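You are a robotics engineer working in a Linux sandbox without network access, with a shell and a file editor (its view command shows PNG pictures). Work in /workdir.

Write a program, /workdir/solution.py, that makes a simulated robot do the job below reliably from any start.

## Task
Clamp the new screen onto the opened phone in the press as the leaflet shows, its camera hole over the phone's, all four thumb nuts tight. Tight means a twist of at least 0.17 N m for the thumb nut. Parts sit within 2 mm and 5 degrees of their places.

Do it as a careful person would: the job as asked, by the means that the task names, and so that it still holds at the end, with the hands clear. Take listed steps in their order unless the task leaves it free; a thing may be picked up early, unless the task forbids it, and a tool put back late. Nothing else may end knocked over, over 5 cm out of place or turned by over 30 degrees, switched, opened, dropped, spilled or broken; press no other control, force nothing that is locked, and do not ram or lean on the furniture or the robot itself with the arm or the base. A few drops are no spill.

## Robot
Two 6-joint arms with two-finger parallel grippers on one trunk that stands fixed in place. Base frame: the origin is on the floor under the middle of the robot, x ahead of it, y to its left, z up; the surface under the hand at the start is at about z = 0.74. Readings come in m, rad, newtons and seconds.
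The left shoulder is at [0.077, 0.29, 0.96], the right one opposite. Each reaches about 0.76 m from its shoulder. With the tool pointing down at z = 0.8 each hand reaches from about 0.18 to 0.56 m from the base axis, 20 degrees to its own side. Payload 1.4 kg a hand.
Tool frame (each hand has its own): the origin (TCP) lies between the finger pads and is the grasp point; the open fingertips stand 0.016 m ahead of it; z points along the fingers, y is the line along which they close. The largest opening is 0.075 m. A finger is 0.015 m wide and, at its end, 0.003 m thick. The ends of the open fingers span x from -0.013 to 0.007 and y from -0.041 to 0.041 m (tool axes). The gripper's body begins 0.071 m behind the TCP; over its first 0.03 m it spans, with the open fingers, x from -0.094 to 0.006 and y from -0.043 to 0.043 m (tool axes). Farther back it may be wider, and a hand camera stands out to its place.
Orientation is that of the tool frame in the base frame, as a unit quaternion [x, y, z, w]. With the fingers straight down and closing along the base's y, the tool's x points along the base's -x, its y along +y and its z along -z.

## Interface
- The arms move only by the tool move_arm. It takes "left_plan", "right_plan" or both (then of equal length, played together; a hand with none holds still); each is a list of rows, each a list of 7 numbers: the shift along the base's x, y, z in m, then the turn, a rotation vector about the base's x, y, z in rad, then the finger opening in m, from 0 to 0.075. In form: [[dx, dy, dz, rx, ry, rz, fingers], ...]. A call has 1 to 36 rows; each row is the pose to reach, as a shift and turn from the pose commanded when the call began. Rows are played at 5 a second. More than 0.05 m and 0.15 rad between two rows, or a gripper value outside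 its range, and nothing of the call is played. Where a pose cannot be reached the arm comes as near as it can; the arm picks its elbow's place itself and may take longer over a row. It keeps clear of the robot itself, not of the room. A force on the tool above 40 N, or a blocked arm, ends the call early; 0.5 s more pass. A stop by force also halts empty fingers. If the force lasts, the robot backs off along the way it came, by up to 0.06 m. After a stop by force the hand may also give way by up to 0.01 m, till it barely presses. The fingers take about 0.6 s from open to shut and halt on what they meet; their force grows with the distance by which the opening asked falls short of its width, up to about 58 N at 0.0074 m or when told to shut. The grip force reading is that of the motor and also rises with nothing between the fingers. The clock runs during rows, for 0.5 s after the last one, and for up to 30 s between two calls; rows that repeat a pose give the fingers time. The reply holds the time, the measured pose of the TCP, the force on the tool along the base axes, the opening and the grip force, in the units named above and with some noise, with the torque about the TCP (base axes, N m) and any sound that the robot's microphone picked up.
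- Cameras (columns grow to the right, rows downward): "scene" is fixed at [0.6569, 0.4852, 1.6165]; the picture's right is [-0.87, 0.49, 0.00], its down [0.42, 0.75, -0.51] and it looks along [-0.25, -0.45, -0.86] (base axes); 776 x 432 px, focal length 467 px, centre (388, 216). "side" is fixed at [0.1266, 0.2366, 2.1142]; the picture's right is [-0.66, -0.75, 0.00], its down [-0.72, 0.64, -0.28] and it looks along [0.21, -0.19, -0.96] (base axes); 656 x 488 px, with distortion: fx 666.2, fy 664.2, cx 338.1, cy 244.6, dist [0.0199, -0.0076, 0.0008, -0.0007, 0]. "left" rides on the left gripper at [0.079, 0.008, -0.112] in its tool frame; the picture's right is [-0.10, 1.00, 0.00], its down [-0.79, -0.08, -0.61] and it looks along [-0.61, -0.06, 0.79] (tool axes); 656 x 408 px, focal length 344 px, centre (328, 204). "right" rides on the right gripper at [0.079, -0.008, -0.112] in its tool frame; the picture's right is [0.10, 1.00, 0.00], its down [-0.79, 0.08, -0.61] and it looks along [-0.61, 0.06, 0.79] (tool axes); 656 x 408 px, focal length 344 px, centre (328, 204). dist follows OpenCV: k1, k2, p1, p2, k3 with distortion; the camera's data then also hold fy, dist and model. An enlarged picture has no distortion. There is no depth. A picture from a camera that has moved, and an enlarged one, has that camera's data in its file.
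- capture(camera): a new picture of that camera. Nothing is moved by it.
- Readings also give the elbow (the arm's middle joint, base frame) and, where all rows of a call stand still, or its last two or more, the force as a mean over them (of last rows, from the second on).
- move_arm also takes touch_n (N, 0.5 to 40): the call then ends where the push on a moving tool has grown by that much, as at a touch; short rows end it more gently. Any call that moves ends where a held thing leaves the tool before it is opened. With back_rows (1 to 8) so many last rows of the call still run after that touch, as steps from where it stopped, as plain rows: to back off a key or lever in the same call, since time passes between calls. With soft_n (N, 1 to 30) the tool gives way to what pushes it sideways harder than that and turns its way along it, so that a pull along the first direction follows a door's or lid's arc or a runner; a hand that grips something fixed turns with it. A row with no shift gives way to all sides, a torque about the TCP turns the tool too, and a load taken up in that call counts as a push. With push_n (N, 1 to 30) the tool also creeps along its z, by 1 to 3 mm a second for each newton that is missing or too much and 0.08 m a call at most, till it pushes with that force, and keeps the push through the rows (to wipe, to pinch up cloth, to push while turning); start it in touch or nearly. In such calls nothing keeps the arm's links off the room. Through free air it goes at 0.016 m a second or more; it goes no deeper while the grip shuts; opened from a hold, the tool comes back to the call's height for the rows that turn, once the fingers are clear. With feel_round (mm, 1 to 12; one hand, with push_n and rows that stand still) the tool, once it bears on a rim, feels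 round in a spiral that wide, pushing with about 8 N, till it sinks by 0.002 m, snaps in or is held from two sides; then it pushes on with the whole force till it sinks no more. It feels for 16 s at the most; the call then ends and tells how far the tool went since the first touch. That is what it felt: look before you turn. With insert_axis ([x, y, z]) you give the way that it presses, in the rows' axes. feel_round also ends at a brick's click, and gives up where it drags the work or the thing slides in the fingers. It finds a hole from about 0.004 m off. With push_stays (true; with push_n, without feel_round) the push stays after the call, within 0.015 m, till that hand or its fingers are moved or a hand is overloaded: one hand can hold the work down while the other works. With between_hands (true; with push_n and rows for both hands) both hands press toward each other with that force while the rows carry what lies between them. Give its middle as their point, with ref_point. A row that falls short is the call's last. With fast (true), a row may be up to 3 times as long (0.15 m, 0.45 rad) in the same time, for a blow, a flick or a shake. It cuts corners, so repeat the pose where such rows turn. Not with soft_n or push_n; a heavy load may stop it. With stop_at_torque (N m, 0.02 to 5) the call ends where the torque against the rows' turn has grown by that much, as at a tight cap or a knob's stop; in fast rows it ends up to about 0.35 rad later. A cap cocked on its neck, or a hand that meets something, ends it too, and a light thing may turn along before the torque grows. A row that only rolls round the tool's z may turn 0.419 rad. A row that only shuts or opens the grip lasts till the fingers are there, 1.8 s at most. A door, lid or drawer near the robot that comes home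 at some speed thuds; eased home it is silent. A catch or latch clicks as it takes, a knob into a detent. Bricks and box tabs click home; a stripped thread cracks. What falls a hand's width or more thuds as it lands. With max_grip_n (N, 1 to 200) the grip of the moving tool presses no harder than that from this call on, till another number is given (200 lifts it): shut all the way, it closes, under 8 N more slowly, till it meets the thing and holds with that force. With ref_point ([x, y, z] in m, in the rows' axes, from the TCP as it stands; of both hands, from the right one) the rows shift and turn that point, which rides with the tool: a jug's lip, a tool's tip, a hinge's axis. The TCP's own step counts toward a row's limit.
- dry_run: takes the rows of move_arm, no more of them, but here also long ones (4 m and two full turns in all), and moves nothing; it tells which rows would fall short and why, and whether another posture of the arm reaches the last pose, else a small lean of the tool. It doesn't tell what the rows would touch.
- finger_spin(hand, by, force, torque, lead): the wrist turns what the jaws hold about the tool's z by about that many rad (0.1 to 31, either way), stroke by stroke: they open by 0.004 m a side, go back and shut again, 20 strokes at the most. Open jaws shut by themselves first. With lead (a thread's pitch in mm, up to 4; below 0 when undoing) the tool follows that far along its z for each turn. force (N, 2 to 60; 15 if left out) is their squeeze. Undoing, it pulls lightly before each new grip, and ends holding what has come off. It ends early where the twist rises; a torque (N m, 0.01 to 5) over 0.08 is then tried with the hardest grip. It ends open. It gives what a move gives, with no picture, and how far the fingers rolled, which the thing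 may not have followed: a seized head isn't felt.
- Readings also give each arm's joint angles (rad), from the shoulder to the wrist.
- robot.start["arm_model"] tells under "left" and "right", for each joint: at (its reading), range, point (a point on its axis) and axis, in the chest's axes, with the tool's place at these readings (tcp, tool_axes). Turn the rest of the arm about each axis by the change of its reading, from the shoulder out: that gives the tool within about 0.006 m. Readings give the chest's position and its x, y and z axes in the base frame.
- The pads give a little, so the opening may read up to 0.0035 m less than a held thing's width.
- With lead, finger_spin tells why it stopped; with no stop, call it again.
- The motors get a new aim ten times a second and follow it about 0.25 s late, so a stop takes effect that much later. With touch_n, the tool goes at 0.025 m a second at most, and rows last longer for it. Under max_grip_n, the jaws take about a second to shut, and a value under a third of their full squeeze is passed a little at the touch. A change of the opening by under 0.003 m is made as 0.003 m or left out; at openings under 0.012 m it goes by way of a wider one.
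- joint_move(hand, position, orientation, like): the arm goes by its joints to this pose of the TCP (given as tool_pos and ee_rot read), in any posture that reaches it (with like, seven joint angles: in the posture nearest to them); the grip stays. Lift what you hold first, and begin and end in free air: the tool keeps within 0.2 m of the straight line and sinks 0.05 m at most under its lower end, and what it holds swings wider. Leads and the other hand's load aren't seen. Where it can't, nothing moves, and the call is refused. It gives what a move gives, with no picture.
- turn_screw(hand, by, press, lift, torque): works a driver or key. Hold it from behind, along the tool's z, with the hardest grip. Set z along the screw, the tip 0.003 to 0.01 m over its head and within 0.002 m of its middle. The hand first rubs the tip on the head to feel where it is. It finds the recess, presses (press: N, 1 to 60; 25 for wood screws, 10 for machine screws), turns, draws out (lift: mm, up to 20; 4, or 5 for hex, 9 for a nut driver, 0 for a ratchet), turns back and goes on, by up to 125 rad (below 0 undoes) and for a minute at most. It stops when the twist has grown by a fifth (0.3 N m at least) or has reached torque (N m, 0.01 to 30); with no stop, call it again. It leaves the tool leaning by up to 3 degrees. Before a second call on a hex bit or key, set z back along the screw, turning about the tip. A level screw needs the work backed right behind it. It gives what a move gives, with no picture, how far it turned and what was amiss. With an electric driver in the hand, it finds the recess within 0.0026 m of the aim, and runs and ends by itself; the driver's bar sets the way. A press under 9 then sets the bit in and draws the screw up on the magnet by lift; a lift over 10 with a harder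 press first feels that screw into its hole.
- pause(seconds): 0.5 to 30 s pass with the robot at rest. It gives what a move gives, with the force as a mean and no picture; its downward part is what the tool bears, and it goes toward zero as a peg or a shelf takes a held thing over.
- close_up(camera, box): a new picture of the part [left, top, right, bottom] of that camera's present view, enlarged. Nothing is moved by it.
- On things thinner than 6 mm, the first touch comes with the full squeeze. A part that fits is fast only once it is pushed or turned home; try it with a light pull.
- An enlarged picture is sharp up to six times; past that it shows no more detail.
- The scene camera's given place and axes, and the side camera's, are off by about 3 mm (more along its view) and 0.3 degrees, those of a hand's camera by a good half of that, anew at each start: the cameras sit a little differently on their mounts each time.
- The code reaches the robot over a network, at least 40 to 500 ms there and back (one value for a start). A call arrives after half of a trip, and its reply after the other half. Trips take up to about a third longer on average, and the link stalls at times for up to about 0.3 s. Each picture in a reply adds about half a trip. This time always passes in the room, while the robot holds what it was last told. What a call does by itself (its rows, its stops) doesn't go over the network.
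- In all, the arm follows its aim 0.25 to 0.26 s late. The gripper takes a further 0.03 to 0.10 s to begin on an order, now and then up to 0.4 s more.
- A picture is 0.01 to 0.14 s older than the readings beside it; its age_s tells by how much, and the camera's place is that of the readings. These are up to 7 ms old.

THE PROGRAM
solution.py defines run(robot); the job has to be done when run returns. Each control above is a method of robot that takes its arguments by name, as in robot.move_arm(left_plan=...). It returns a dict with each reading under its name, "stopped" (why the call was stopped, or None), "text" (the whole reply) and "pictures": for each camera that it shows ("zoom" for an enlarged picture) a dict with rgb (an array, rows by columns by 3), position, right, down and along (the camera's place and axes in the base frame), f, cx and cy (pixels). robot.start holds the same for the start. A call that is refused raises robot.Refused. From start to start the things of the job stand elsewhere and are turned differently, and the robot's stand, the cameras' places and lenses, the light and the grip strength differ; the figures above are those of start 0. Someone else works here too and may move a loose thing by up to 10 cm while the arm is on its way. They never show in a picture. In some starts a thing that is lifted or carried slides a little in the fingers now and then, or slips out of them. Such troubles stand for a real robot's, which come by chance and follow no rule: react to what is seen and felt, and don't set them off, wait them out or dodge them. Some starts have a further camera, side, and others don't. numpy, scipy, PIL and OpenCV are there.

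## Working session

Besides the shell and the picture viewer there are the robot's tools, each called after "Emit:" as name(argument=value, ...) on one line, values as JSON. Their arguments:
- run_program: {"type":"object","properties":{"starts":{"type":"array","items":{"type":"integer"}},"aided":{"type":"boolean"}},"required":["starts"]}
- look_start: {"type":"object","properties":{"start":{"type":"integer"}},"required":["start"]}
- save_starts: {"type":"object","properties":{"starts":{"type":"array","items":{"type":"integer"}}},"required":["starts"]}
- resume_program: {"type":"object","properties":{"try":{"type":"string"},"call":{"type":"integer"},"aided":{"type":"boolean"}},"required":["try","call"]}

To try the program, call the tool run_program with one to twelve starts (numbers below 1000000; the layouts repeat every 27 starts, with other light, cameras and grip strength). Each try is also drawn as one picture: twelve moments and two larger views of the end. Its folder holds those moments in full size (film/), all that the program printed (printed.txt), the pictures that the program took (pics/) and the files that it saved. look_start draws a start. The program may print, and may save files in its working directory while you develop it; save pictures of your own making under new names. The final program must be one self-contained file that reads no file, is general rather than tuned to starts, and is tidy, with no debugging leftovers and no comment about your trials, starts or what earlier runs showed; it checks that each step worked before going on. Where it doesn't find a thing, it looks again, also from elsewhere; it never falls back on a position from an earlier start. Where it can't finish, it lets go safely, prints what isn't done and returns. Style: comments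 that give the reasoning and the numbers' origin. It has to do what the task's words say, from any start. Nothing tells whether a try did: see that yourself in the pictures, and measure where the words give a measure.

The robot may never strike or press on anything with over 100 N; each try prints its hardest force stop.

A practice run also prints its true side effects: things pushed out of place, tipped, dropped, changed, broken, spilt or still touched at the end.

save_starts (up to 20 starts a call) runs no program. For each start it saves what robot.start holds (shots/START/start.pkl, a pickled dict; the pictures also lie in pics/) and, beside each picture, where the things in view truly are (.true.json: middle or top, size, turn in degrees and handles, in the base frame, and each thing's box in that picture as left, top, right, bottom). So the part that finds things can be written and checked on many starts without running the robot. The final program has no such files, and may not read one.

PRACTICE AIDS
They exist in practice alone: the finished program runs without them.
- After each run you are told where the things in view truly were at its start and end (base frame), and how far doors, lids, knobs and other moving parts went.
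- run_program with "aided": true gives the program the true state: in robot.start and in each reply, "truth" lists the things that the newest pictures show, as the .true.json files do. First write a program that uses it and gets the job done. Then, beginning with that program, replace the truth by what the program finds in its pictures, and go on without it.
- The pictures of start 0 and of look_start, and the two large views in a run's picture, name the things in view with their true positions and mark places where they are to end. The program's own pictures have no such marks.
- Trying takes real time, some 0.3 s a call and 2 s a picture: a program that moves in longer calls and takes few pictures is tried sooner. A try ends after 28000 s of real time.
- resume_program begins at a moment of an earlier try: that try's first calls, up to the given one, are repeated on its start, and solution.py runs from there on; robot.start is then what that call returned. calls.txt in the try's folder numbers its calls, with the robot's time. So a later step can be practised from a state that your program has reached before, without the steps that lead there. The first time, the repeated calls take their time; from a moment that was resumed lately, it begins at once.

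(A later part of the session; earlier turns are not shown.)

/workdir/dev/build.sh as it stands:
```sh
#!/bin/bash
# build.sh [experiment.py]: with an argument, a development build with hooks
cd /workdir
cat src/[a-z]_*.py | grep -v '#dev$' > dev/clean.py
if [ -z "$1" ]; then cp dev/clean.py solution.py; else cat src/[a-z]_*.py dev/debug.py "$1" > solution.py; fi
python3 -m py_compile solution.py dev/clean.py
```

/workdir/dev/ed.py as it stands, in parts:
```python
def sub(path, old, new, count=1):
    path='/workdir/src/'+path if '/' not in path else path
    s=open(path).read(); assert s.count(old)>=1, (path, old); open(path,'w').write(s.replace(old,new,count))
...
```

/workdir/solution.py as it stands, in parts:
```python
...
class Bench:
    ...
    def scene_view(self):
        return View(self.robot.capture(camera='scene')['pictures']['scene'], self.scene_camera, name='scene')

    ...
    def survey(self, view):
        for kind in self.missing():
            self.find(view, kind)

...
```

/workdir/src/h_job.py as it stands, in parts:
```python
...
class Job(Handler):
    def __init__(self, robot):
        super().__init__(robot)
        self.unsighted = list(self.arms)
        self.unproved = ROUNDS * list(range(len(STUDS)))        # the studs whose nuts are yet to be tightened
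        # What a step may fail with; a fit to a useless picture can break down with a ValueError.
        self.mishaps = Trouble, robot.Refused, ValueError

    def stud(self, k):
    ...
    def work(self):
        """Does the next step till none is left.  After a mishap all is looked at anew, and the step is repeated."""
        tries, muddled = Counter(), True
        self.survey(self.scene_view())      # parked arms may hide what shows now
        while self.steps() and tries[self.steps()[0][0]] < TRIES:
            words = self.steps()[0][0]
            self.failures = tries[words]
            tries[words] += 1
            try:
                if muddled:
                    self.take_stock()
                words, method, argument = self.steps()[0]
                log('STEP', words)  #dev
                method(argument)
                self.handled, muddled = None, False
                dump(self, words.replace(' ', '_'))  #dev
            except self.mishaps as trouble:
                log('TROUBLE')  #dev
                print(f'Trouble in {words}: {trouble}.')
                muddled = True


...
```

```bash
cd /workdir; grep -E "NEAR|plan screen|Trouble|reply:|stock" runs/057_*/log.txt | cut -c6-190 | grep -v "stock screen.*phone"; dev/build.sh; wc -l solution.py; grep -nE "#dev|log\(|dump\(|truth|open\(" solution.py; python3 -m pyflakes solution.py 2>&1 | head; rm -rf dev/src_057; cp -r src dev/src_057; sed -n 1,330p solution.py
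```

```text
057_start270/log.txt:[ 190|106| 120s] plan screen l lean  0 along  -0 hd   95 c 0.1 o72 -> (0.31 0.18   60) c 0.0 o72
057_start270/log.txt:[ 370|204| 249s] NEAR 0.28861779978316393 l lean 24 along  12 hd   60 c 0.0 o72 -> (0.21 0.18   60) c 0.0 o72
057_start270/log.txt:[ 439|249| 292s] stock screen (205.1 180.3 0.9)y60.0 t0.7 plate (523.3 -86.6 4.8)y174.5 t0.6 nut (412.9 -138.9 4.1)y-0.2 t0.0 nut (407.6 -191.0 4.1)y-0.3 t0.0 nut (
057_start270/log.txt:[ 441|249| 292s] plan screen l lean 24 along  24 hd   60 c 0.0 o72 -> (0.31 0.18   60) c 0.0 o72
057_start270/log.txt:[ 476|272| 329s] plan screen l lean 20 along   0 hd   60 c 0.0 o72 -> (0.51 0.09   -0) c 0.1 o72
057_start271/log.txt:[ 185| 92| 127s] plan screen l lean  8 along   0 hd   66 c 0.0 o72 -> (0.31 0.06   40) c 0.0 o72
057_start271/log.txt:[ 361|183| 259s] NEAR 0.21335257772410293 l lean 24 along   0 hd   40 c 0.0 o72 -> (0.22 0.06   40) c 0.0 o72
057_start271/log.txt:[ 429|221| 304s] stock screen (217.1 53.6 3.1)y40.6 t0.4 plate (516.2 -209.6 2.1)y-0.4 t0.6 nut (412.2 -221.1 4.0)y-0.5 t0.0 nut (412.4 -168.9 3.9)y-0.3 t0.0 nut (4
057_start271/log.txt:[ 431|221| 304s] plan screen l lean 24 along   0 hd   41 c 0.0 o72 -> (0.31 0.00   60) c 0.0 o72
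057_start271/log.txt:[ 471|246| 350s] plan screen r lean 20 along   0 hd   60 c 0.0 o72 -> (0.51 -0.05   -0) c 0.2 o72
057_start274/log.txt:[ 190| 93| 131s] plan screen l lean  8 along   0 hd  -69 c 0.0 o72 -> (0.31 0.12  -60) c 0.0 o72
057_start274/log.txt:[ 367|184| 266s] NEAR 0.40745292465623784 l lean 24 along  12 hd  -60 c 0.1 o72 -> (0.22 0.12  -60) c 0.0 o72
057_start274/log.txt:[ 440|222| 312s] stock screen (216.9 122.6 -0.4)y-59.9 t0.3 plate (519.2 -130.3 2.8)y6.1 t0.3 nut (411.4 -100.6 3.9)y0.2 t0.0 nut (417.0 -152.3 3.9)y-0.1 t0.0 nut (
057_start274/log.txt:[ 442|222| 312s] plan screen l lean 24 along  12 hd  -60 c 0.0 o72 -> (0.31 0.06   40) c 0.0 o72
057_start274/log.txt:[ 486|247| 363s] plan screen l lean 20 along   0 hd   40 c 0.0 o72 -> (0.51 0.04    0) c 0.2 o72
057_start286/log.txt:[ 190| 97| 129s] plan screen l lean 16 along   0 hd  -26 c 0.1 o72 -> (0.31 0.06   40) c 0.0 o72
057_start286/log.txt:[ 361|187| 259s] NEAR 0.21404738678774254 l lean 24 along   0 hd   40 c 0.0 o72 -> (0.21 0.06   40) c 0.0 o72
057_start286/log.txt:[ 435|230| 308s] stock screen (214.2 59.0 -1.3)y39.5 t0.7 plate (528.8 -184.3 2.7)y1.2 t0.2 nut (423.8 -143.6 4.1)y0.0 t0.0 nut (424.9 -195.6 4.0)y-0.0 t0.0 nut (42
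057_start286/log.txt:[ 437|230| 308s] plan screen l lean 24 along   0 hd   39 c 0.0 o72 -> (0.31 0.06   60) c 0.0 o72
057_start286/log.txt:[ 474|252| 350s] plan screen r lean 24 along   0 hd   60 c 0.0 o72 -> (0.51 -0.01    0) c 0.2 o72
1798 solution.py
380:        log = np.log(colour + 12)           # the offset keeps the grain in black from counting as steps
462:        self.log, self.scale, self.border = np.log(cv2.GaussianBlur(small, (0, 0), .6) + 12), scale, border
python3.13: No module named pyflakes
"""Clamps a new screen onto an opened phone in the screen press.

The leaflet's order is: red pad, phone, screen, clear plate, four thumb nuts, with both camera holes at the
end of the bed that is away from the robot.

The arms are soft and their readings are off by millimetres and degrees, while the bed's guides leave half a
millimetre.  So nothing is done by dead reckoning: the outlines of small 3-D models are fitted to the pictures,
which tells where the fingers, the held part and the bed are relative to each other, and the arm is moved by
the difference.  Lengths are in metres, except in the models and where MM is written.
"""
from collections import Counter

import cv2
import numpy as np
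from scipy.spatial import ConvexHull
from scipy.spatial.transform import Rotation

MM = 1e-3
DEG = np.pi / 180
TABLE = 0.74


class Trouble(Exception):
    """A step did not work out; the caller may look again and repeat it."""


# ---------------------------------------------------------------------------------------------------- poses

def turn(vector):
    return cv2.Rodrigues(np.array(vector, float))[0]


def unturn(matrix):
    return Rotation.from_matrix(matrix).as_rotvec()


def wrap(angle, period=2 * np.pi):
    return (angle + period / 2) % period - period / 2


class Pose:
    """A place p and axes R.  Small changes are 6-vectors: a shift, then a turn about p, both in base axes."""

    def __init__(self, p=(0, 0, 0), R=None):
        self.p = np.array(p, float)
        self.R = np.eye(3) if R is None else R

    def __matmul__(self, other):
        return Pose(self.p + self.R @ other.p, self.R @ other.R)

    def __call__(self, points):
        return np.asarray(points) @ self.R.T + self.p

    def inv(self):
        return Pose(-self.R.T @ self.p, self.R.T)

    def moved(self, change):
        return Pose(self.p + change[:3], turn(change[3:]) @ self.R)

    def minus(self, other):
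        return np.r_[self.p - other.p, unturn(self.R @ other.R.T)]

    def raised(self, height):
        return Pose(self.p + [0, 0, height], self.R)

    @property
    def yaw(self):
        return np.arctan2(self.R[1, 0], self.R[0, 0])

    @property
    def heading(self):
        """The level direction square to y: for a tool, the way in which its fingers lean."""
        return np.arctan2(-self.R[0, 1], self.R[1, 1])

    @property
    def tilt(self):
        return np.arccos(np.clip(self.R[2, 2], -1, 1))


def flat(x, y, z, yaw=0.0):
    return Pose([x, y, z], turn([0, 0, yaw]))


def spread(shift, angle, axes=None):
    """Square root of a pose's covariance, from standard deviations in mm and degrees along the given axes."""
    sizes = np.diag(np.r_[np.ones(3) * shift * MM, np.ones(3) * angle * DEG])
    return sizes if axes is None else np.kron(np.eye(2), axes) @ sizes


# --------------------------------------------------------------------------------------------------- models

# What tells the inside of a thing from what is around it: weights on the step in log R, G, B across its
# outline, divided by a typical step.  Steps in the logarithm do not depend on a camera's gain or colour cast.
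# Of several rows the best one counts.
LIGHT, YELLOW = np.array([1, 1, 1]) / .75, np.array([.6, .4, -1]) / .40
CUES = {
    'red': [np.array([1, -1.4, .4]) / .60],             # weighted so that gold and white are near zero
    'light': [LIGHT],
    'dark': [-LIGHT],
    'white': [LIGHT, np.array([1, -.6, -.4]) / .30],    # in the shade it is only less green or blue than the ground
    'gold': [YELLOW],
    'brass': [YELLOW, LIGHT / 2],                       # in glare it is white
    'green': [np.array([-1, 1, 0]) / .30],
    'grey': [np.array([.6, -1, .4]) / .10],             # against the green mat
    'blue': [np.array([0, -1, 1]) / .25],
    'clear': [np.array([1, .3, -.3]) / .12],            # the plate is a thin milky veil
    'any': None,                                        # steel mirrors whatever is near
}


class Solid:
    """A convex solid.  With a cue its outline is looked for in pictures; if opaque it hides other outlines, and
    if opaque or `hard` it is in the hand's way."""

    def __init__(self, points, cue=None, opaque=True, hard=False, weight=1.0):
        self.points, self.opaque, self.hard, self.weight = np.array(points) * MM, opaque, opaque or hard, weight
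        self.low, self.high = self.points.min(0), self.points.max(0)
        self.cue = list(CUES).index(cue) if cue else None
        self.centre = self.points.mean(0)
        self.radius = np.linalg.norm(self.points - self.centre, axis=1).max()
        hull = ConvexHull(self.points)
        self.triangles, self.planes = self.points[hull.simplices], np.unique(hull.equations.round(7), axis=0)
        edges = [(np.delete(hull.simplices[i], k), hull.equations[[i, j]])
                 for i, others in enumerate(hull.neighbors) for k, j in enumerate(others)
                 if i < j and hull.equations[i, :3] @ hull.equations[j, :3] < 1 - 1e-7]
        self.edges = self.points[np.array([ends for ends, _ in edges])]
        self.edge_faces = np.array([faces for _, faces in edges])

    def distance(self, points):
        """How far points lie outside the solid (a little too small near its edges)."""
        return (points @ self.planes[:, :3].T + self.planes[:, 3]).max(1)

    def entry(self, origin, rays):
        """How far along each ray it enters the solid; infinite where it misses."""
        slope = rays @ self.planes[:, :3].T
        with np.errstate(divide='ignore', invalid='ignore'):
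            t = -(self.planes[:, :3] @ origin + self.planes[:, 3]) / slope
        enter = np.where(slope < 0, t, -np.inf).max(1)
        leave = np.where(slope > 0, t, np.inf).min(1)
        return np.where((enter < leave) & (leave > 0), enter, np.inf)


def skin(solids, spacing):
    """Points about `spacing` apart all over the solids."""
    points = []
    for a, b, c in np.vstack([solid.triangles for solid in solids]):
        n = int(np.linalg.norm([b - a, c - a, c - b], axis=1).max() / spacing) + 1
        points += [a + (i * (b - a) + j * (c - a)) / n for i in range(n + 1) for j in range(n + 1 - i)]
    points = np.array(points)
    return points[np.unique(np.rint(points / spacing * [1, 2, 1]), axis=0, return_index=True)[1]]


def slab(length, width, low, high, corner=0.0, bevel=0.0, at=(0, 0), **looks):
    """A box with rounded corners and bevelled rims."""
    arc = np.linspace(0, 1, 7 if corner > 2 else 3) if corner else np.array([.5])
    levels = [(low, bevel), (low + bevel, 0), (high - bevel, 0), (high, bevel)] if bevel else [(low, 0), (high, 0)]
    points = []
    for z, inset in levels:
        r = max(corner - inset, 0.01)
        for k, (sx, sy) in enumerate([(1, 1), (-1, 1), (-1, -1), (1, -1)]):
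            points += [[at[0] + sx * (length / 2 - inset - r) + r * np.cos(a),
                        at[1] + sy * (width / 2 - inset - r) + r * np.sin(a), z] for a in np.pi / 2 * (k + arc)]
    return Solid(points, **looks)


def disc(diameter, low, high, bevel=0.0, **more):
    return slab(diameter + .01, diameter + .01, low, high, diameter / 2, bevel, **more)


def patch(length, width, z, **more):
    return slab(length, width, z, z + .05, opaque=False, **more)


def spot(diameter, z, **more):
    return disc(diameter, z, z + .05, opaque=False, **more)


def pad(width):
    return [slab(125.7, width, 0, 8, 4.8, .5, cue='red')]


def tray(length, width):
    """The blue outline, the floor, and the four sides of the rim."""
    rims = [slab(length - 14, 5, 0, 11, at=(0, s * (width / 2 - 2.5))) for s in (1, -1)]
    rims += [slab(5, width - 14, 0, 11, at=(s * (length / 2 - 2.5), 0)) for s in (1, -1)]
    outline = slab(length, width, 0, 11, 11, 1, cue='blue', opaque=False, weight=.5)
    return [outline, slab(length - 8, width - 8, 0, 4)] + rims


# Sizes in mm, as measured in enlarged pictures.  Each model has its origin in the middle of its underside and
# x along its length, toward the camera hole where it has one.
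RIM = 11 * MM
CORNERS = [(1, 1), (-1, -1), (1, -1), (-1, 1)]
STUDS = [(42 * sx, 50 * sy) for sx, sy in CORNERS]       # in crosswise order
MODELS = {
    'bed': [slab(166, 132, 2, 14, 7, 1, cue='grey')]
    + [disc(5.7, 14, 45, at=at, cue='any') for at in STUDS]
    + [disc(5.85, 45, 58, .6, at=at, cue='any') for at in STUDS]
    + [slab(16.8, 4, 14, 33.8, .9, .6, at=(59.0 * sx, 32.4 * sy), cue='light') for sx, sy in CORNERS]
    + [slab(4, 16.8, 14, 33.8, .9, .6, at=(65.4 * sx, 26.0 * sy), cue='light') for sx, sy in CORNERS],
    'pad': pad(59.6),
    'phone': [slab(125.6, 59, 0, 9, 4.5, .7, cue='gold', weight=.4),
              patch(116.1, 50.6, 9, corner=3, cue='light'),
              patch(58.5, 42.3, 9, at=(-12.2, 0), cue='dark'),
              patch(24.3, 42.3, 9, at=(33, 0), cue='green'),
              patch(8.5, 22.2, 9, at=(-50.6, 0), cue='brass'),
              spot(8.9, 9, at=(51.5, 0), cue='dark')],
    'screen': [slab(125.9, 59.9, 0, 3, 5, .4, cue='white'),
               patch(93.7, 51.4, 3, at=(-.7, 0), cue='dark'),
               spot(8.9, 3, at=(52.6, 0), cue='dark', weight=4)],      # the hole alone tells the ends apart
    'plate': [slab(51.7, 13.7, 12, 36, 1.2, .8, cue='dark', weight=2),         # the handle; the rest hardly shows
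              slab(131.7, 123.8, 0, 12, opaque=False, hard=True),
              patch(131.7, 123.8, 11.8, cue='clear', weight=.5),
              patch(118, 54, 4, cue='clear', weight=.15)]
    + [spot(7.6, 11.8, at=at, cue='any') for at in STUDS],
    'nut': [disc(23.6, 4.4, 15, .4, cue='brass'), disc(12.6, 0, 4.4, .4, cue='brass', weight=.5),
            spot(8, 15, cue='dark'), spot(8, -.05, cue='dark')],
    'parts tray': tray(220, 226),
    # One half of this tray has a low block, which hardly shows; so both halves are taken to have it.
    'phone tray': tray(200, 226) + [slab(116, 50, 4, 11, at=(0, y), opaque=False, hard=True) for y in (45, -45)],
}

# Heights over the table; those of parts are of their undersides, and LEVELS is in the leaflet's order.
GUIDE_TOP, STUD_TOP = 33.8 * MM, 58 * MM
LEVELS = {'pad': 14 * MM, 'phone': 22 * MM, 'screen': 31 * MM, 'plate': 34 * MM}
NUT_SET_ON, NUT_DOWN, PITCH = 52 * MM, 46 * MM, 1 * MM       # a nut before and after its six turns

# --------------------------------------------------------------------------------------------------- vision

class Body:
    """Solids with a pose.  If `doubt` is given, fit() may move it that far from `prior`."""

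    def __init__(self, solids, pose, doubt=None):
        self.solids = solids
        self.expect(pose, doubt)

    def expect(self, pose, doubt=None):
        self.pose, self.prior, self.doubt = pose, pose, doubt


class Rider:
    """Solids that move with another body, as the fingers do with the hand."""
    doubt = None

    def __init__(self, solids, carrier, offset=Pose()):
        self.solids, self.carrier, self.offset = solids, carrier, offset

    @property
    def pose(self):
        return self.carrier.pose @ self.offset


def given_pose(picture):
    """The camera's pose as the robot tells it; the axes come rounded and are made square again."""
    u, _, vt = np.linalg.svd(np.array([picture['right'], picture['down'], picture['along']], float).T)
    return Pose(picture['position'], u @ vt)


class View:
    """A picture from the camera `name`, which sits at `lens` on the body `mount`."""

    def __init__(self, picture, mount, lens=Pose(), name=None):
        self.rgb = np.ascontiguousarray(picture['rgb'], np.float32)
        self.size = np.array(self.rgb.shape[1::-1])
        self.f = float(picture['f'])
        self.centre = np.array([picture['cx'], picture['cy']]) - .5       # pixel k covers k to k + 1
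        self.mount, self.lens, self.name = mount, lens, name

    @property
    def pose(self):
        return self.mount.pose @ self.lens

    def project(self, points):
        local = self.pose.inv()(points)
        depth = np.maximum(local[..., 2], 1e-3)
        return local[..., :2] / depth[..., None] * self.f + self.centre, depth

    def rays(self, pixels):
        xy = (np.asarray(pixels) - self.centre) / self.f
        return np.concatenate([xy, np.ones_like(xy[..., :1])], -1) @ self.pose.R.T

    def slopes(self, points, directions, pivot):
        """How far the points' pixels move along `directions` for a small change of pose about `pivot`."""
        pixels, depth = self.project(points)
        slope = np.c_[directions * self.f, ((self.centre - pixels) * directions).sum(1)] / depth[:, None]
        slope = slope @ self.pose.R.T
        return np.c_[slope, np.cross(points - pivot, slope)]

    def levelled(self, low, high, z, pixel):
        """The picture as if the camera looked straight down: there a thing looks the same wherever it lies."""
        eye = self.pose.p
        f = (eye[2] - z) / pixel
        size = np.ceil((high - low) / pixel).astype(int)
        picture = {'rgb': np.zeros((size[1], size[0], 3)), 'f': f,
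                   'cx': (eye[0] - low[0]) / pixel, 'cy': (high[1] - eye[1]) / pixel}
        level = View(picture, Body([], Pose(eye, np.diag([1., -1, -1]))))
        source, depth = self.project(eye + level.rays(np.dstack(np.meshgrid(*map(np.arange, size)))))
        blur = max(0.4 * pixel * self.f / (np.median(depth) * (eye[2] - z)), 0.1)
        level.rgb = cv2.remap(cv2.GaussianBlur(self.rgb, (0, 0), blur), source.astype(np.float32), None,
                              cv2.INTER_LINEAR, borderMode=cv2.BORDER_REPLICATE)
        return level


class Outline:
    """Points on the outlines of some bodies that a view should show, with their outward normals."""

    def __init__(self, view, bodies, hiding=(), spacing=4.0):
        self.view, self.bodies = view, bodies
        self.keep(np.concatenate([self.trace(b, s, spacing) for b, body in enumerate(bodies)
                                  for s, solid in enumerate(body.solids) if solid.cue is not None]))
        self.whole = self.weight.sum()
        pixels, depth = view.project(self.points())
        self.keep(self.table[(depth > .02) & (pixels > 2).all(1) & (pixels < view.size - 3).all(1)])
        self.keep(self.table[self.unhidden(list(bodies) + list(hiding))])

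    def keep(self, table):
        self.table, self.local, self.weight = table, table[:, :3], table[:, 5]
        self.normal = table[:, 3:5] / np.maximum(np.linalg.norm(table[:, 3:5], axis=1, keepdims=True), 1e-12)
        self.body, self.solid, self.cue = table[:, 6:9].T.astype(int)

    def trace(self, b, s, spacing):
        """A solid's outline consists of the edges between a face turned toward the camera and one turned away."""
        pose, solid, eye = self.bodies[b].pose, self.bodies[b].solids[s], self.view.pose
        origin = pose.inv()(eye.p)
        front = solid.edge_faces[..., :3] @ origin + solid.edge_faces[..., 3] > 0
        first, second = (solid.edges[front[:, 0] != front[:, 1]] - origin).transpose(1, 0, 2)
        normal = np.cross(first, second)
        normal *= -np.sign(normal @ (solid.centre - origin))[:, None]
        seen_length = np.arctan2(np.linalg.norm(normal, axis=1), (first * second).sum(1)) * self.view.f
        run = np.r_[0, np.cumsum(seen_length)]
```

```bash
cd /workdir && cat > /tmp/e.py <<'EOF'
exec(open('/workdir/dev/ed.py').read())
sub('h_job.py','''        self.survey(self.scene_view())      # parked arms may hide what shows now
        while''','''        while''')
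sub('h_job.py','''            try:
                if muddled:
''','''            try:
                if not self.things:
                    self.survey(self.scene_view())      # parked arms may hide what shows now
                if muddled:
''')
sub('h_job.py','''        # What a step may fail with; a fit to a useless picture can break down with a ValueError.
        self.mishaps = Trouble, robot.Refused, ValueError
''','''        # What a step may fail with; the last two are how a fit to a useless picture can break down.
        self.mishaps = Trouble, robot.Refused, ValueError, cv2.error
''')
EOF
python3 /tmp/e.py; dev/build.sh; sed -n 330,572p solution.py; tail -62 solution.py; awk 'length>120' solution.py | wc -l
```

```text
        run = np.r_[0, np.cumsum(seen_length)]
        along = np.arange(min(spacing, run[-1]) / 2, run[-1], spacing)
        k = np.searchsorted(run, along, side='right') - 1
        points = origin + first[k] + ((along - run[k]) / seen_length[k])[:, None] * (second - first)[k]
        return np.c_[points, normal[k] @ pose.R.T @ eye.R[:, :2], np.tile([solid.weight, b, s, solid.cue], (len(k), 1))]

    def unhidden(self, bodies):
        """False for points behind or within 3 px of something nearer, or in front of something of the same colour."""
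        eye = self.view.pose.p
        pixels, depth = self.view.project(self.points())
        rays = [self.view.rays(pixels + aside * self.normal) for aside in (.3, 3)]
        unit = rays[0] / np.linalg.norm(rays[0], axis=1, keepdims=True)
        shown = np.ones(len(depth), bool)
        for b, body in enumerate(bodies):
            pose = body.pose
            origin, own = pose.inv()(eye), self.body == b
            # A ray 3 px beside a point may meet the face that the point lies on somewhat earlier.
            limit = depth - .7 * MM - 12 * depth / self.view.f * own
            for s, solid in enumerate(body.solids):
                if not solid.opaque:
                    continue
                toward = pose(solid.centre) - eye
                near = shown & (toward @ toward - (unit @ toward) ** 2 < (1.2 * solid.radius) ** 2)
                near &= ~(own & (self.solid == s))
                if near.any():
                    entry = np.minimum(*(solid.entry(origin, ray[near] @ pose.R) for ray in rays))
                    shown[near] = (entry >= limit[near]) & ~((self.cue[near] == solid.cue) & np.isfinite(entry))
        return shown

    def points(self):
        points = np.zeros_like(self.local)
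        for b, body in enumerate(self.bodies):
            points[self.body == b] = body.pose(self.local[self.body == b])
        return points

    def scan(self, reach):
        """Notes the colour steps within `reach` px across the outline: where they are and how well they suit."""
        self.start = self.view.project(self.points())[0]
        steps = np.arange(-reach, reach + 1)
        self.place = self.step = self.score = np.zeros((len(self.start), len(steps)))
        if not len(self.start):
            return
        lines = self.start[:, None] + np.arange(-reach - 2, reach + 3)[:, None] * self.normal[:, None]
        tangent = self.normal[:, None, ::-1] * [1, -1]
        colour = np.mean([cv2.remap(self.view.rgb, (lines + k * tangent).astype(np.float32), None, cv2.INTER_LINEAR,
                                    borderMode=cv2.BORDER_REPLICATE) for k in (-1.3, 0, 1.3)], 0)

        def at(values, offset):
            return values[:, 2 + offset:2 + offset + len(steps)]

        log = np.log(colour + 12)           # the offset keeps the grain in black from counting as steps
        step = (at(log, -1) + at(log, -2) - at(log, 1) - at(log, 2)) / 2
        self.step = np.linalg.norm(step, axis=2) / .35
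        for k, cue in enumerate(CUES.values()):
            if cue is not None:
                self.step[self.cue == k] = (step[self.cue == k] @ np.transpose(cue)).max(-1)
        before, here, after = (np.linalg.norm(at(colour, k + 1) - at(colour, k - 1), axis=2) for k in (-1, 0, 1))
        peak = (here >= before) & (here > after) & (here > 4)
        self.place = steps + peak * .5 * (before - after) / np.minimum(before - 2 * here + after, -1e-6)
        self.score = peak * np.tanh(np.maximum(self.step, 0))

    def gaps(self):
        pixels = self.view.project(self.points())[0]
        return self.place - ((pixels - self.start) * self.normal).sum(1)[:, None]

    def match(self, width):
        """Each point's distance to its likeliest edge, and the trust in that edge (0 to 1)."""
        gap = self.gaps()
        trust = self.score / (1 + (gap / width) ** 2) ** 2
        best = np.arange(len(gap)), trust.argmax(1)
        return gap[best], trust[best]

    def sides_shown(self):
        """For each point, whether its side shows (0 to 1).  A side is the points of a solid that face one way.

        It shows if most of them lie on a step, even a faint one; clutter gives strong steps at a few points."""
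        hits = np.clip(2 * np.where(abs(self.gaps()) < 1.5, self.step, 0).max(1), 0, 1)
        ways = np.rint(np.arctan2(self.normal[:, 1], self.normal[:, 0]) / (np.pi / 4)).astype(int) % 8
        sides = (self.body * 32 + self.solid) * 8 + ways
        return np.clip((np.bincount(sides, hits)[sides] / np.bincount(sides)[sides] - .35) / .4, 0, 1)

    def weights(self, bodies):
        return self.weight * np.array([body in bodies for body in self.bodies])[self.body]


def support(outline, bodies, width=2.0):
    """How closely the bodies' outlines lie on strong edges (0 to 1); a few points alone count for little."""
    weights = outline.weights(bodies)
    return weights @ outline.match(width)[1] / (weights.sum() + 6)


def presence(outline, bodies, least=0):
    """The share of the bodies' outlines that shows at all, reckoned from `least` points at the least."""
    weights = outline.weights(bodies) * ~np.isin(outline.cue, [list(CUES).index(faint) for faint in ('clear', 'any')])
    return weights @ outline.sides_shown() / max(weights.sum() + 4, least)


def fit(view, bodies, hiding=(), widths=(6, 3, 1.5), spacing=4.0):
    """Moves the doubtful bodies and camera till the outlines lie on the picture's edges (Gauss-Newton).

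    Each of `widths` is one round, in which edges much farther off than that many pixels are ignored."""
    free = [body for body in dict.fromkeys(list(bodies) + [view.mount]) if body.doubt is not None]
    slots = {body: slice(6 * i, 6 * i + 6) for i, body in enumerate(free)}
    for width in widths:
        outline = Outline(view, bodies, hiding, spacing)
        outline.scan(int(2.5 * width) + 2)
        for _ in range(5 if free else 0):
            points, (gap, trust) = outline.points(), outline.match(width)
            slopes = np.zeros((len(gap), 6 * len(free)))
            for b, body in enumerate(bodies):
                if body in slots:
                    own = outline.body == b
                    slopes[own, slots[body]] = view.slopes(points[own], outline.normal[own], body.pose.p)
            if view.mount in slots:
                slopes[:, slots[view.mount]] = -view.slopes(points, outline.normal, view.mount.pose.p)
            weighted = slopes.T * (trust * outline.weight / (width ** 2 + 1))
            normal, pull = weighted @ slopes, weighted @ gap
            for body, slot in slots.items():
                stiffness = np.linalg.inv(body.doubt @ body.doubt.T)
                normal[slot, slot] += stiffness
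                pull[slot] += stiffness @ body.prior.minus(body.pose)
            covariance = np.linalg.inv(normal)
            for body, slot in slots.items():
                body.pose, body.covariance = body.pose.moved(covariance[slot] @ pull), covariance[slot, slot]
    return outline


class EdgeMaps(dict):
    """For each cue and each of 16 directions: how much every pixel of a shrunk view looks like such an edge."""

    def __init__(self, view, scale, border):
        small = cv2.resize(view.rgb, None, fx=scale, fy=scale, interpolation=cv2.INTER_AREA)
        self.log, self.scale, self.border = np.log(cv2.GaussianBlur(small, (0, 0), .6) + 12), scale, border

    def __missing__(self, key):
        likes = np.zeros((16,) + self.log.shape[:2], np.float32)
        for row in list(CUES.values())[key[0]] or [LIGHT, -LIGHT]:
            channel = self.log @ np.float32(row)
            gx, gy = cv2.Sobel(channel, -1, 1, 0), cv2.Sobel(channel, -1, 0, 1)
            size = np.hypot(gx, gy) + 1e-6
            strength = np.tanh(size / 3.5)      # Sobel gives about 3.5 for a soft step of 1
            for like, angle in zip(likes, np.float32(np.arange(16) * np.pi / 8)):
                facing = np.maximum(-(gx * np.cos(angle) + gy * np.sin(angle)) / size, 0)
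                np.maximum(like, strength * np.square(np.square(facing)), out=like)
        for k, like in enumerate(likes):
            self[key[0], k] = np.pad(cv2.blur(cv2.dilate(like, np.ones((2, 2))), (2, 2), anchor=(0, 0)), self.border)
        return self[key]

    def votes(self, outline, pixels, reach):
        """The outline's mean likeness when drawn at `pixels`, for every shift up to `reach` (x, y)."""
        rx, ry = reach
        total = np.zeros((2 * ry + 1, 2 * rx + 1), np.float32)
        places = np.rint((pixels + .5) * self.scale - .5).astype(int) + self.border
        bins = np.rint(np.arctan2(outline.normal[:, 1], outline.normal[:, 0]) / (np.pi / 8)).astype(int) % 16
        for (x, y), k, cue, weight in zip(places, bins, outline.cue, outline.weight):
            part = self[cue, k][max(y - ry, 0):y + ry + 1, max(x - rx, 0):x + rx + 1]
            if part.shape == total.shape:
                cv2.scaleAdd(part, weight, total, total)
        return total / outline.weight.sum()


def seek(view, mover, bodies, hiding=(), scale=.5, draws=200):
    """Finds `mover`, which is the one body or else the view's mount, from farther off than fit() can.

    Poses drawn from its doubt are slid over the shrunk picture, and the best few are fitted."""
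    outline = Outline(view, bodies, hiding)
    if len(outline.table) < 8:
        return
    outline.keep(outline.table[::len(outline.table) // 130 + 1])
    home, drawn, shifts = view.project(outline.points())[0], [], []
    for draw in np.random.default_rng(0).normal(size=(draws, 6)) * np.linspace(0, 1.4, draws)[:, None] ** .5:
        mover.pose = mover.prior.moved(mover.doubt @ draw)
        pixels = view.project(outline.points())[0]
        shifts.append((pixels - home).mean(0))
        drawn.append((mover.pose, pixels - shifts[-1]))
    reach = np.clip(np.ceil(3 * np.std(shifts, 0) * scale).astype(int) + 2, 3, 40)
    maps, guesses = EdgeMaps(view, scale, 2 * reach.max()), []
    for pose, pixels in drawn:
        _, best, _, where = cv2.minMaxLoc(maps.votes(outline, pixels, reach))
        guesses.append((best, pose, pixels + (where - reach) / scale))
    tried, results, movable = [], [], list(dict.fromkeys([mover] + list(bodies)))
    for _, pose, targets in sorted(guesses, key=lambda guess: -guess[0])[:draws // 4]:
        if len(tried) < 5 and all(np.abs(targets - other).mean() * scale > 1.2 for other in tried):
            tried.append(targets)
            for body in movable:
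                body.pose = body.prior
            mover.pose = pose
            drag(mover, outline, targets)
            merit = support(fit(view, bodies, hiding, (2 / scale, 1 / scale), 3 / scale), bodies, 1 / scale)
            surprise = np.linalg.solve(mover.doubt, mover.pose.minus(mover.prior))       # in standard deviations
            results.append((merit - .003 * surprise @ surprise, [body.pose for body in movable]))
    for body, pose in zip(movable, max(results, key=lambda result: result[0])[1]):
        body.pose = pose


def drag(mover, outline, targets):
    """Gives `mover` the likeliest pose that brings the outline's points near the target pixels."""
    view, stiffness = outline.view, np.linalg.inv(mover.doubt @ mover.doubt.T)
    for _ in range(3):
        points = outline.points()
        slopes = np.vstack([view.slopes(points, np.tile(axis, (len(points), 1)), mover.pose.p) for axis in np.eye(2)])
        slopes *= -1 if mover is view.mount else 1
        gaps = (targets - view.project(points)[0]).T.ravel()
        weighted = slopes.T * 10 / len(points)
        pull = weighted @ gaps + stiffness @ mover.prior.minus(mover.pose)
        mover.pose = mover.pose.moved(np.linalg.solve(weighted @ slopes + stiffness, pull))


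def sweep(view, solids, low, high, z, period, count, pixel=2 * MM):
    """The likeliest poses of a thing that lies flat at height z between the corners `low` and `high`.

    It looks the same after a turn by `period`.  A tall thing's outline changes from place to place, so it is
    drawn anew for each of several tiles, one to each 16 mm of its height."""
    size = max(np.linalg.norm(solid.points[:, :2], axis=1).max() for solid in solids)
    tiles = np.ceil(max(solid.high[2] for solid in solids) / (16 * MM) / np.array([2, 1])).astype(int)
    tile = (high - low) / tiles
    reach = np.ceil(tile / 2 / pixel).astype(int)
    level = view.levelled(low - 1.3 * size, high + 1.3 * size, z + 8 * MM, pixel)
    maps, found = EdgeMaps(level, 1, 4), []
    for middle in low + tile * (np.array(list(np.ndindex(*tiles))) + .5):
        for yaw in np.arange(0, period + 1e-9, 2.5 * pixel / size):       # the far corner moves 2.5 px a step
            outline = Outline(level, [Body(solids, flat(*middle, z, yaw))], spacing=np.clip(size / pixel / 10, 1, 5))
            votes = maps.votes(outline, level.project(outline.points())[0], reach)
            for _ in range(count if period == 0 else 3):
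                _, best, _, where = cv2.minMaxLoc(votes)
                found.append((best, flat(*middle + (where - reach) * [pixel, -pixel], z, yaw)))
                cv2.circle(votes, where, int(max(12 * MM, .25 * size) / pixel), 0, -1)
    poses = []
    for _, pose in sorted(found, key=lambda entry: -entry[0]):      # at most two guesses at a place, and unlike ones
        near = [other for other in poses if np.linalg.norm(pose.p - other.p) < .7 * size]
        alike = [other for other in near if np.linalg.norm(pose.p - other.p) <= max(8 * MM, .2 * size)
                 and abs(wrap(pose.yaw - other.yaw, period + 1e-9)) <= 12 * DEG]
        if len(poses) < count and len(near) < 2 and not alike:
            poses.append(pose)
    return poses

# ----------------------------------------------------------------------------------------------------- arms

# The links as robot.start["arm_model"] gives them.  The joints are counted here as: swing about the vertical,
# upper arm from the vertical, elbow, wrist pitch, wrist yaw, roll.
SHOULDER, SHOULDER_AHEAD = np.array([.06, .30, 0]), .02      # from the chest; the right one is mirrored
UPPER_ARM, FOREARM, FOREARM_BEND, WRIST = .264, np.hypot(.245, .06), np.arctan2(.06, .245), .074
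HAND = np.array([.044, 0, .1663])                            # from the wrist's yaw axis to the TCP, tool axes
        self.bring(self.loose(kind), self.bed.pose.raised(LEVELS[kind]))

    def set_on(self, k):
        self.bring(self.loose('nut'), self.stud(k))

    def run_down(self, nut):
        """Spins a nut down its six turns, in long, brisk strokes."""
        spanner, total = Spanner(self, nut, 160), 0
        while nut.seat.p[2] > TABLE + NUT_NEAR + .05 * MM:
            if total > 20 * np.pi or spanner.strokes > 100:
                raise Trouble('a nut does not go down its stud')
            total += spanner.stroke(2 * np.pi * (nut.seat.p[2] - TABLE - NUT_NEAR) / PITCH, brisk=True)[0]
        spanner.leave()

    def tighten(self, k):
        """Turns a nut in slow strokes till it has held against TWIST twice running, with a new grip in between."""
        spanner, total, holds = Spanner(self, self.nut_on(k), 72), 0, 0
        while holds < 2:
            if spanner.strokes > 15:
                raise Trouble('a nut does not get tight')
            angle, held = spanner.stroke(np.inf if holds == 0 else 30 * DEG, brisk=False)
            total, holds = total + angle, holds + 1 if held else 0
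        spanner.leave()
        self.unproved.remove(k)
        # Up to 15 degrees of a stroke only wind the arm up.  If the nut has given more, the others get another turn.
        if total > 30 * DEG:
            self.unproved += [other for other in range(len(STUDS)) if other not in self.unproved + [k]]

    def work(self):
        """Does the next step till none is left.  After a mishap all is looked at anew, and the step is repeated."""
        tries, muddled = Counter(), True
        while self.steps() and tries[self.steps()[0][0]] < TRIES:
            words = self.steps()[0][0]
            self.failures = tries[words]
            tries[words] += 1
            try:
                if not self.things:
                    self.survey(self.scene_view())      # parked arms may hide what shows now
                if muddled:
                    self.take_stock()
                words, method, argument = self.steps()[0]
                method(argument)
                self.handled, muddled = None, False
            except self.mishaps as trouble:
                print(f'Trouble in {words}: {trouble}.')
                muddled = True


def run(robot):
    job = Job(robot)
    job.work()
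    for _ in range(3):
        try:
            job.clear_hands()
            break
        except job.mishaps as trouble:
            print(f'Trouble in clearing the hands: {trouble}.')
    left = dict.fromkeys(words for words, _, _ in job.steps())
    if left:
        print(f'Not done: {", ".join(left)}.')
    else:
        print(f'The screen is clamped on; all four nuts hold against {TWIST} N m.')
0
```

Emit:
run_program(starts=[20,21,22,23,24,25,26])

```text
start 20: the program ran to its end; ended at 1580 s after 1035 calls; force stops 0; side effects: none; picture: runs/058_start20/film.png
truly, at the start (base frame, m): red press pad middle [0.532, -0.18, 0.748], turned -90.0 degrees; gold opened phone middle [0.449, 0.298, 0.748], turned -99.0 degrees; white-rimmed screen middle [0.439, 0.294, 0.754], turned -4.0 degrees; clear press plate middle [0.532, -0.072, 0.762], turned -90.0 degrees; thumb nut middle [0.429, -0.029, 0.751], turned -90.0 degrees; thumb nut middle [0.428, -0.081, 0.751], turned -90.0 degrees; thumb nut middle [0.428, -0.133, 0.751], turned -90.0 degrees; thumb nut middle [0.428, -0.185, 0.751], turned -90.0 degrees; screen press bed middle [0.51, 0.09, 0.769], turned -90.0 degrees; blue parts tray middle [0.456, 0.344, 0.745], turned -99.0 degrees; blue parts tray middle [0.507, -0.107, 0.745], turned -90.0 degrees
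truly, at the end (base frame, m): red press pad middle [0.51, 0.09, 0.758], turned -90.0 degrees; gold opened phone middle [0.51, 0.09, 0.766], turned -90.0 degrees; white-rimmed screen middle [0.51, 0.09, 0.772], turned -90.0 degrees; clear press plate middle [0.509, 0.091, 0.792], turned -90.0 degrees; thumb nut middle [0.552, 0.14, 0.793], turned -126.0 degrees; thumb nut middle [0.468, 0.04, 0.793], turned -111.0 degrees; thumb nut middle [0.468, 0.14, 0.793], turned -111.0 degrees; thumb nut middle [0.552, 0.04, 0.793], turned -111.0 degrees; blue parts tray middle [0.456, 0.344, 0.745], turned -99.0 degrees
Trouble in setting on nut 3: the right camera does not show the nut where it was.
The screen is clamped on; all four nuts hold against 0.3 N m.

start 21: the program ran to its end; ended at 1740 s after 1067 calls; force stops 0; side effects: none; picture: runs/058_start21/film.png
truly, at the start (base frame, m): red press pad middle [0.509, -0.246, 0.748], turned -98.0 degrees; gold opened phone middle [0.456, 0.235, 0.748], turned -87.0 degrees; white-rimmed screen middle [0.439, 0.229, 0.754], turned 5.0 degrees; clear press plate middle [0.525, -0.139, 0.762], turned -98.0 degrees; thumb nut middle [0.428, -0.083, 0.751], turned -98.0 degrees; thumb nut middle [0.42, -0.134, 0.751], turned -98.0 degrees; thumb nut middle [0.413, -0.185, 0.751], turned -98.0 degrees; thumb nut middle [0.405, -0.237, 0.751], turned -98.0 degrees; blue parts tray middle [0.495, -0.171, 0.745], turned -98.0 degrees; screen press bed middle [0.51, 0.04, 0.769], turned -90.0 degrees; blue parts tray middle [0.454, 0.281, 0.745], turned -87.0 degrees
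truly, at the end (base frame, m): red press pad middle [0.51, 0.04, 0.758], turned -90.0 degrees; gold opened phone middle [0.51, 0.04, 0.766], turned -90.0 degrees; white-rimmed screen middle [0.51, 0.04, 0.772], turned -90.0 degrees; clear press plate middle [0.51, 0.04, 0.792], turned -90.0 degrees; thumb nut middle [0.552, 0.09, 0.793], turned -151.0 degrees; thumb nut middle [0.468, -0.01, 0.793], turned -136.0 degrees; thumb nut middle [0.552, -0.01, 0.793], turned -123.0 degrees; thumb nut middle [0.468, 0.09, 0.793], turned 80.0 degrees; blue parts tray middle [0.454, 0.28, 0.745], turned -87.0 degrees
Trouble in setting on nut 4: the right camera does not show the nut where it was.
The screen is clamped on; all four nuts hold against 0.3 N m.

start 22: the program ran to its end; ended at 1996 s after 1225 calls; force stops 0; side effects: none; picture: runs/058_start22/film.png
truly, at the start (base frame, m): red press pad middle [0.565, -0.345, 0.748], turned -90.0 degrees; gold opened phone middle [0.536, 0.102, 0.748], turned -87.0 degrees; white-rimmed screen middle [0.514, 0.221, 0.752], turned -55.0 degrees; clear press plate middle [0.565, -0.237, 0.762], turned -90.0 degrees; thumb nut middle [0.461, -0.195, 0.751], turned -90.0 degrees; thumb nut middle [0.461, -0.247, 0.751], turned -90.0 degrees; thumb nut middle [0.461, -0.299, 0.751], turned -90.0 degrees; thumb nut middle [0.46, -0.351, 0.751], turned -90.0 degrees; blue parts tray middle [0.54, -0.273, 0.745], turned -90.0 degrees; screen press bed middle [0.56, -0.06, 0.769], turned -90.0 degrees; blue parts tray middle [0.534, 0.148, 0.745], turned -87.0 degrees
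truly, at the end (base frame, m): red press pad middle [0.559, -0.06, 0.758], turned -90.0 degrees; gold opened phone middle [0.56, -0.06, 0.766], turned -90.0 degrees; white-rimmed screen middle [0.56, -0.06, 0.772], turned -90.0 degrees; clear press plate middle [0.559, -0.06, 0.792], turned -91.0 degrees; thumb nut middle [0.517, -0.11, 0.793], turned -100.0 degrees; thumb nut middle [0.602, -0.01, 0.793], turned 167.0 degrees; thumb nut middle [0.518, -0.01, 0.793], turned -120.0 degrees; thumb nut middle [0.601, -0.11, 0.793], turned -85.0 degrees
The screen is clamped on; all four nuts hold against 0.3 N m.

start 23: the program ran to its end; ended at 1839 s after 1072 calls; force stops 0; side effects: none; picture: runs/058_start23/film.png
truly, at the start (base frame, m): red press pad middle [0.534, -0.191, 0.748], turned -92.0 degrees; gold opened phone middle [0.5, 0.292, 0.748], turned -87.0 degrees; white-rimmed screen middle [0.471, 0.32, 0.754], turned 82.0 degrees; clear press plate middle [0.538, -0.083, 0.762], turned -92.0 degrees; thumb nut middle [0.435, -0.037, 0.751], turned -92.0 degrees; thumb nut middle [0.433, -0.089, 0.751], turned -92.0 degrees; thumb nut middle [0.432, -0.141, 0.751], turned -92.0 degrees; thumb nut middle [0.43, -0.193, 0.751], turned -92.0 degrees; screen press bed middle [0.51, 0.09, 0.769], turned -90.0 degrees; blue parts tray middle [0.498, 0.338, 0.745], turned -87.0 degrees; blue parts tray middle [0.511, -0.118, 0.745], turned -92.0 degrees
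truly, at the end (base frame, m): red press pad middle [0.51, 0.09, 0.758], turned -90.0 degrees; gold opened phone middle [0.51, 0.09, 0.766], turned -90.0 degrees; white-rimmed screen middle [0.51, 0.09, 0.772], turned -90.0 degrees; clear press plate middle [0.51, 0.09, 0.792], turned -90.0 degrees; thumb nut middle [0.468, 0.14, 0.793], turned -98.0 degrees; thumb nut middle [0.552, 0.04, 0.793], turned -128.0 degrees; thumb nut middle [0.552, 0.14, 0.793], turned -100.0 degrees; thumb nut middle [0.468, 0.04, 0.793], turned 89.0 degrees; blue parts tray middle [0.498, 0.337, 0.745], turned -87.0 degrees
The screen is clamped on; all four nuts hold against 0.3 N m.

start 24: the program ran to its end; ended at 1764 s after 1112 calls; force stops 0; side effects: none; picture: runs/058_start24/film.png
truly, at the start (base frame, m): red press pad middle [0.569, -0.396, 0.748], turned -94.0 degrees; gold opened phone middle [0.556, 0.076, 0.748], turned -84.0 degrees; white-rimmed screen middle [0.501, 0.124, 0.754], turned -179.0 degrees; clear press plate middle [0.578, -0.288, 0.762], turned -94.0 degrees; thumb nut middle [0.477, -0.238, 0.751], turned -94.0 degrees; thumb nut middle [0.473, -0.29, 0.751], turned -94.0 degrees; thumb nut middle [0.469, -0.342, 0.751], turned -94.0 degrees; thumb nut middle [0.465, -0.394, 0.751], turned -94.0 degrees; blue parts tray middle [0.551, 0.122, 0.745], turned -84.0 degrees; screen press bed middle [0.56, -0.11, 0.769], turned -90.0 degrees; blue parts tray middle [0.55, -0.322, 0.745], turned -94.0 degrees
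truly, at the end (base frame, m): red press pad middle [0.56, -0.11, 0.758], turned -90.0 degrees; gold opened phone middle [0.56, -0.109, 0.766], turned -90.0 degrees; white-rimmed screen middle [0.56, -0.109, 0.772], turned -90.0 degrees; clear press plate middle [0.56, -0.11, 0.792], turned -90.0 degrees; thumb nut middle [0.602, -0.06, 0.793], turned -136.0 degrees; thumb nut middle [0.518, -0.16, 0.793], turned -112.0 degrees; thumb nut middle [0.602, -0.16, 0.793], turned -131.0 degrees; thumb nut middle [0.518, -0.06, 0.793], turned -101.0 degrees; blue parts tray middle [0.55, -0.322, 0.745], turned -94.0 degrees
The screen is clamped on; all four nuts hold against 0.3 N m.

start 25: the program ran to its end; ended at 1740 s after 1144 calls; force stops 0; side effects: none; picture: runs/058_start25/film.png
truly, at the start (base frame, m): red press pad middle [0.541, -0.296, 0.748], turned -86.0 degrees; gold opened phone middle [0.495, 0.174, 0.748], turned -81.0 degrees; white-rimmed screen middle [0.444, 0.257, 0.752], turned 127.0 degrees; clear press plate middle [0.534, -0.188, 0.762], turned -86.0 degrees; thumb nut middle [0.427, -0.154, 0.751], turned -86.0 degrees; thumb nut middle [0.431, -0.206, 0.751], turned -86.0 degrees; thumb nut middle [0.434, -0.258, 0.751], turned -86.0 degrees; thumb nut middle [0.438, -0.309, 0.751], turned -86.0 degrees; screen press bed middle [0.51, -0.01, 0.769], turned -90.0 degrees; blue parts tray middle [0.488, 0.22, 0.745], turned -81.0 degrees; blue parts tray middle [0.511, -0.226, 0.745], turned -86.0 degrees
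truly, at the end (base frame, m): red press pad middle [0.509, -0.01, 0.758], turned -90.0 degrees; gold opened phone middle [0.51, -0.01, 0.766], turned -90.0 degrees; white-rimmed screen middle [0.51, -0.01, 0.772], turned -90.0 degrees; clear press plate middle [0.51, -0.01, 0.792], turned -90.0 degrees; thumb nut middle [0.468, 0.04, 0.793], turned -106.0 degrees; thumb nut middle [0.468, -0.06, 0.793], turned -113.0 degrees; thumb nut middle [0.552, 0.04, 0.793], turned -128.0 degrees; thumb nut middle [0.552, -0.06, 0.793], turned -104.0 degrees; blue parts tray middle [0.488, 0.219, 0.745], turned -81.0 degrees
Trouble in laying in the phone: the fingers did not close on the screen.
Trouble in setting on nut 4: the right camera does not show the nut where it was.
The screen is clamped on; all four nuts hold against 0.3 N m.

start 26: the program ran to its end; ended at 2179 s after 1378 calls; force stops 0; side effects: none; picture: runs/058_start26/film.png
truly, at the start (base frame, m): red press pad middle [0.613, -0.286, 0.748], turned -91.0 degrees; gold opened phone middle [0.559, 0.169, 0.748], turned -79.0 degrees; white-rimmed screen middle [0.576, 0.28, 0.752], turned -56.0 degrees; clear press plate middle [0.615, -0.178, 0.762], turned -91.0 degrees; thumb nut middle [0.511, -0.134, 0.751], turned -91.0 degrees; thumb nut middle [0.51, -0.186, 0.751], turned -91.0 degrees; thumb nut middle [0.51, -0.238, 0.751], turned -91.0 degrees; thumb nut middle [0.509, -0.29, 0.751], turned -91.0 degrees; blue parts tray middle [0.56, 0.224, 0.745], turned -62.0 degrees; screen press bed middle [0.61, -0.01, 0.769], turned -90.0 degrees
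truly, at the end (base frame, m): red press pad middle [0.61, -0.01, 0.758], turned -90.0 degrees; gold opened phone middle [0.609, -0.01, 0.766], turned -90.0 degrees; white-rimmed screen middle [0.61, -0.01, 0.772], turned -89.0 degrees; clear press plate middle [0.61, -0.01, 0.792], turned -90.0 degrees; thumb nut middle [0.651, 0.04, 0.793], turned -101.0 degrees; thumb nut middle [0.567, 0.04, 0.793], turned 111.0 degrees; thumb nut middle [0.568, -0.06, 0.793], turned -105.0 degrees; thumb nut middle [0.652, -0.06, 0.793], turned -114.0 degrees
The screen is clamped on; all four nuts hold against 0.3 N m.
```

```bash
cd /workdir; ls runs | tail -12; wc -l solution.py; md5sum solution.py; ls runs/058_start20
```

```text
056_start245
057_start270
057_start271
057_start274
057_start286
058_start20
058_start21
058_start22
058_start23
058_start24
058_start25
058_start26
1799 solution.py
ce3f40ad133bd375cbd87b104a9c72d7  solution.py
calls.txt
film
film.png
pics
printed.txt
solution.py
```

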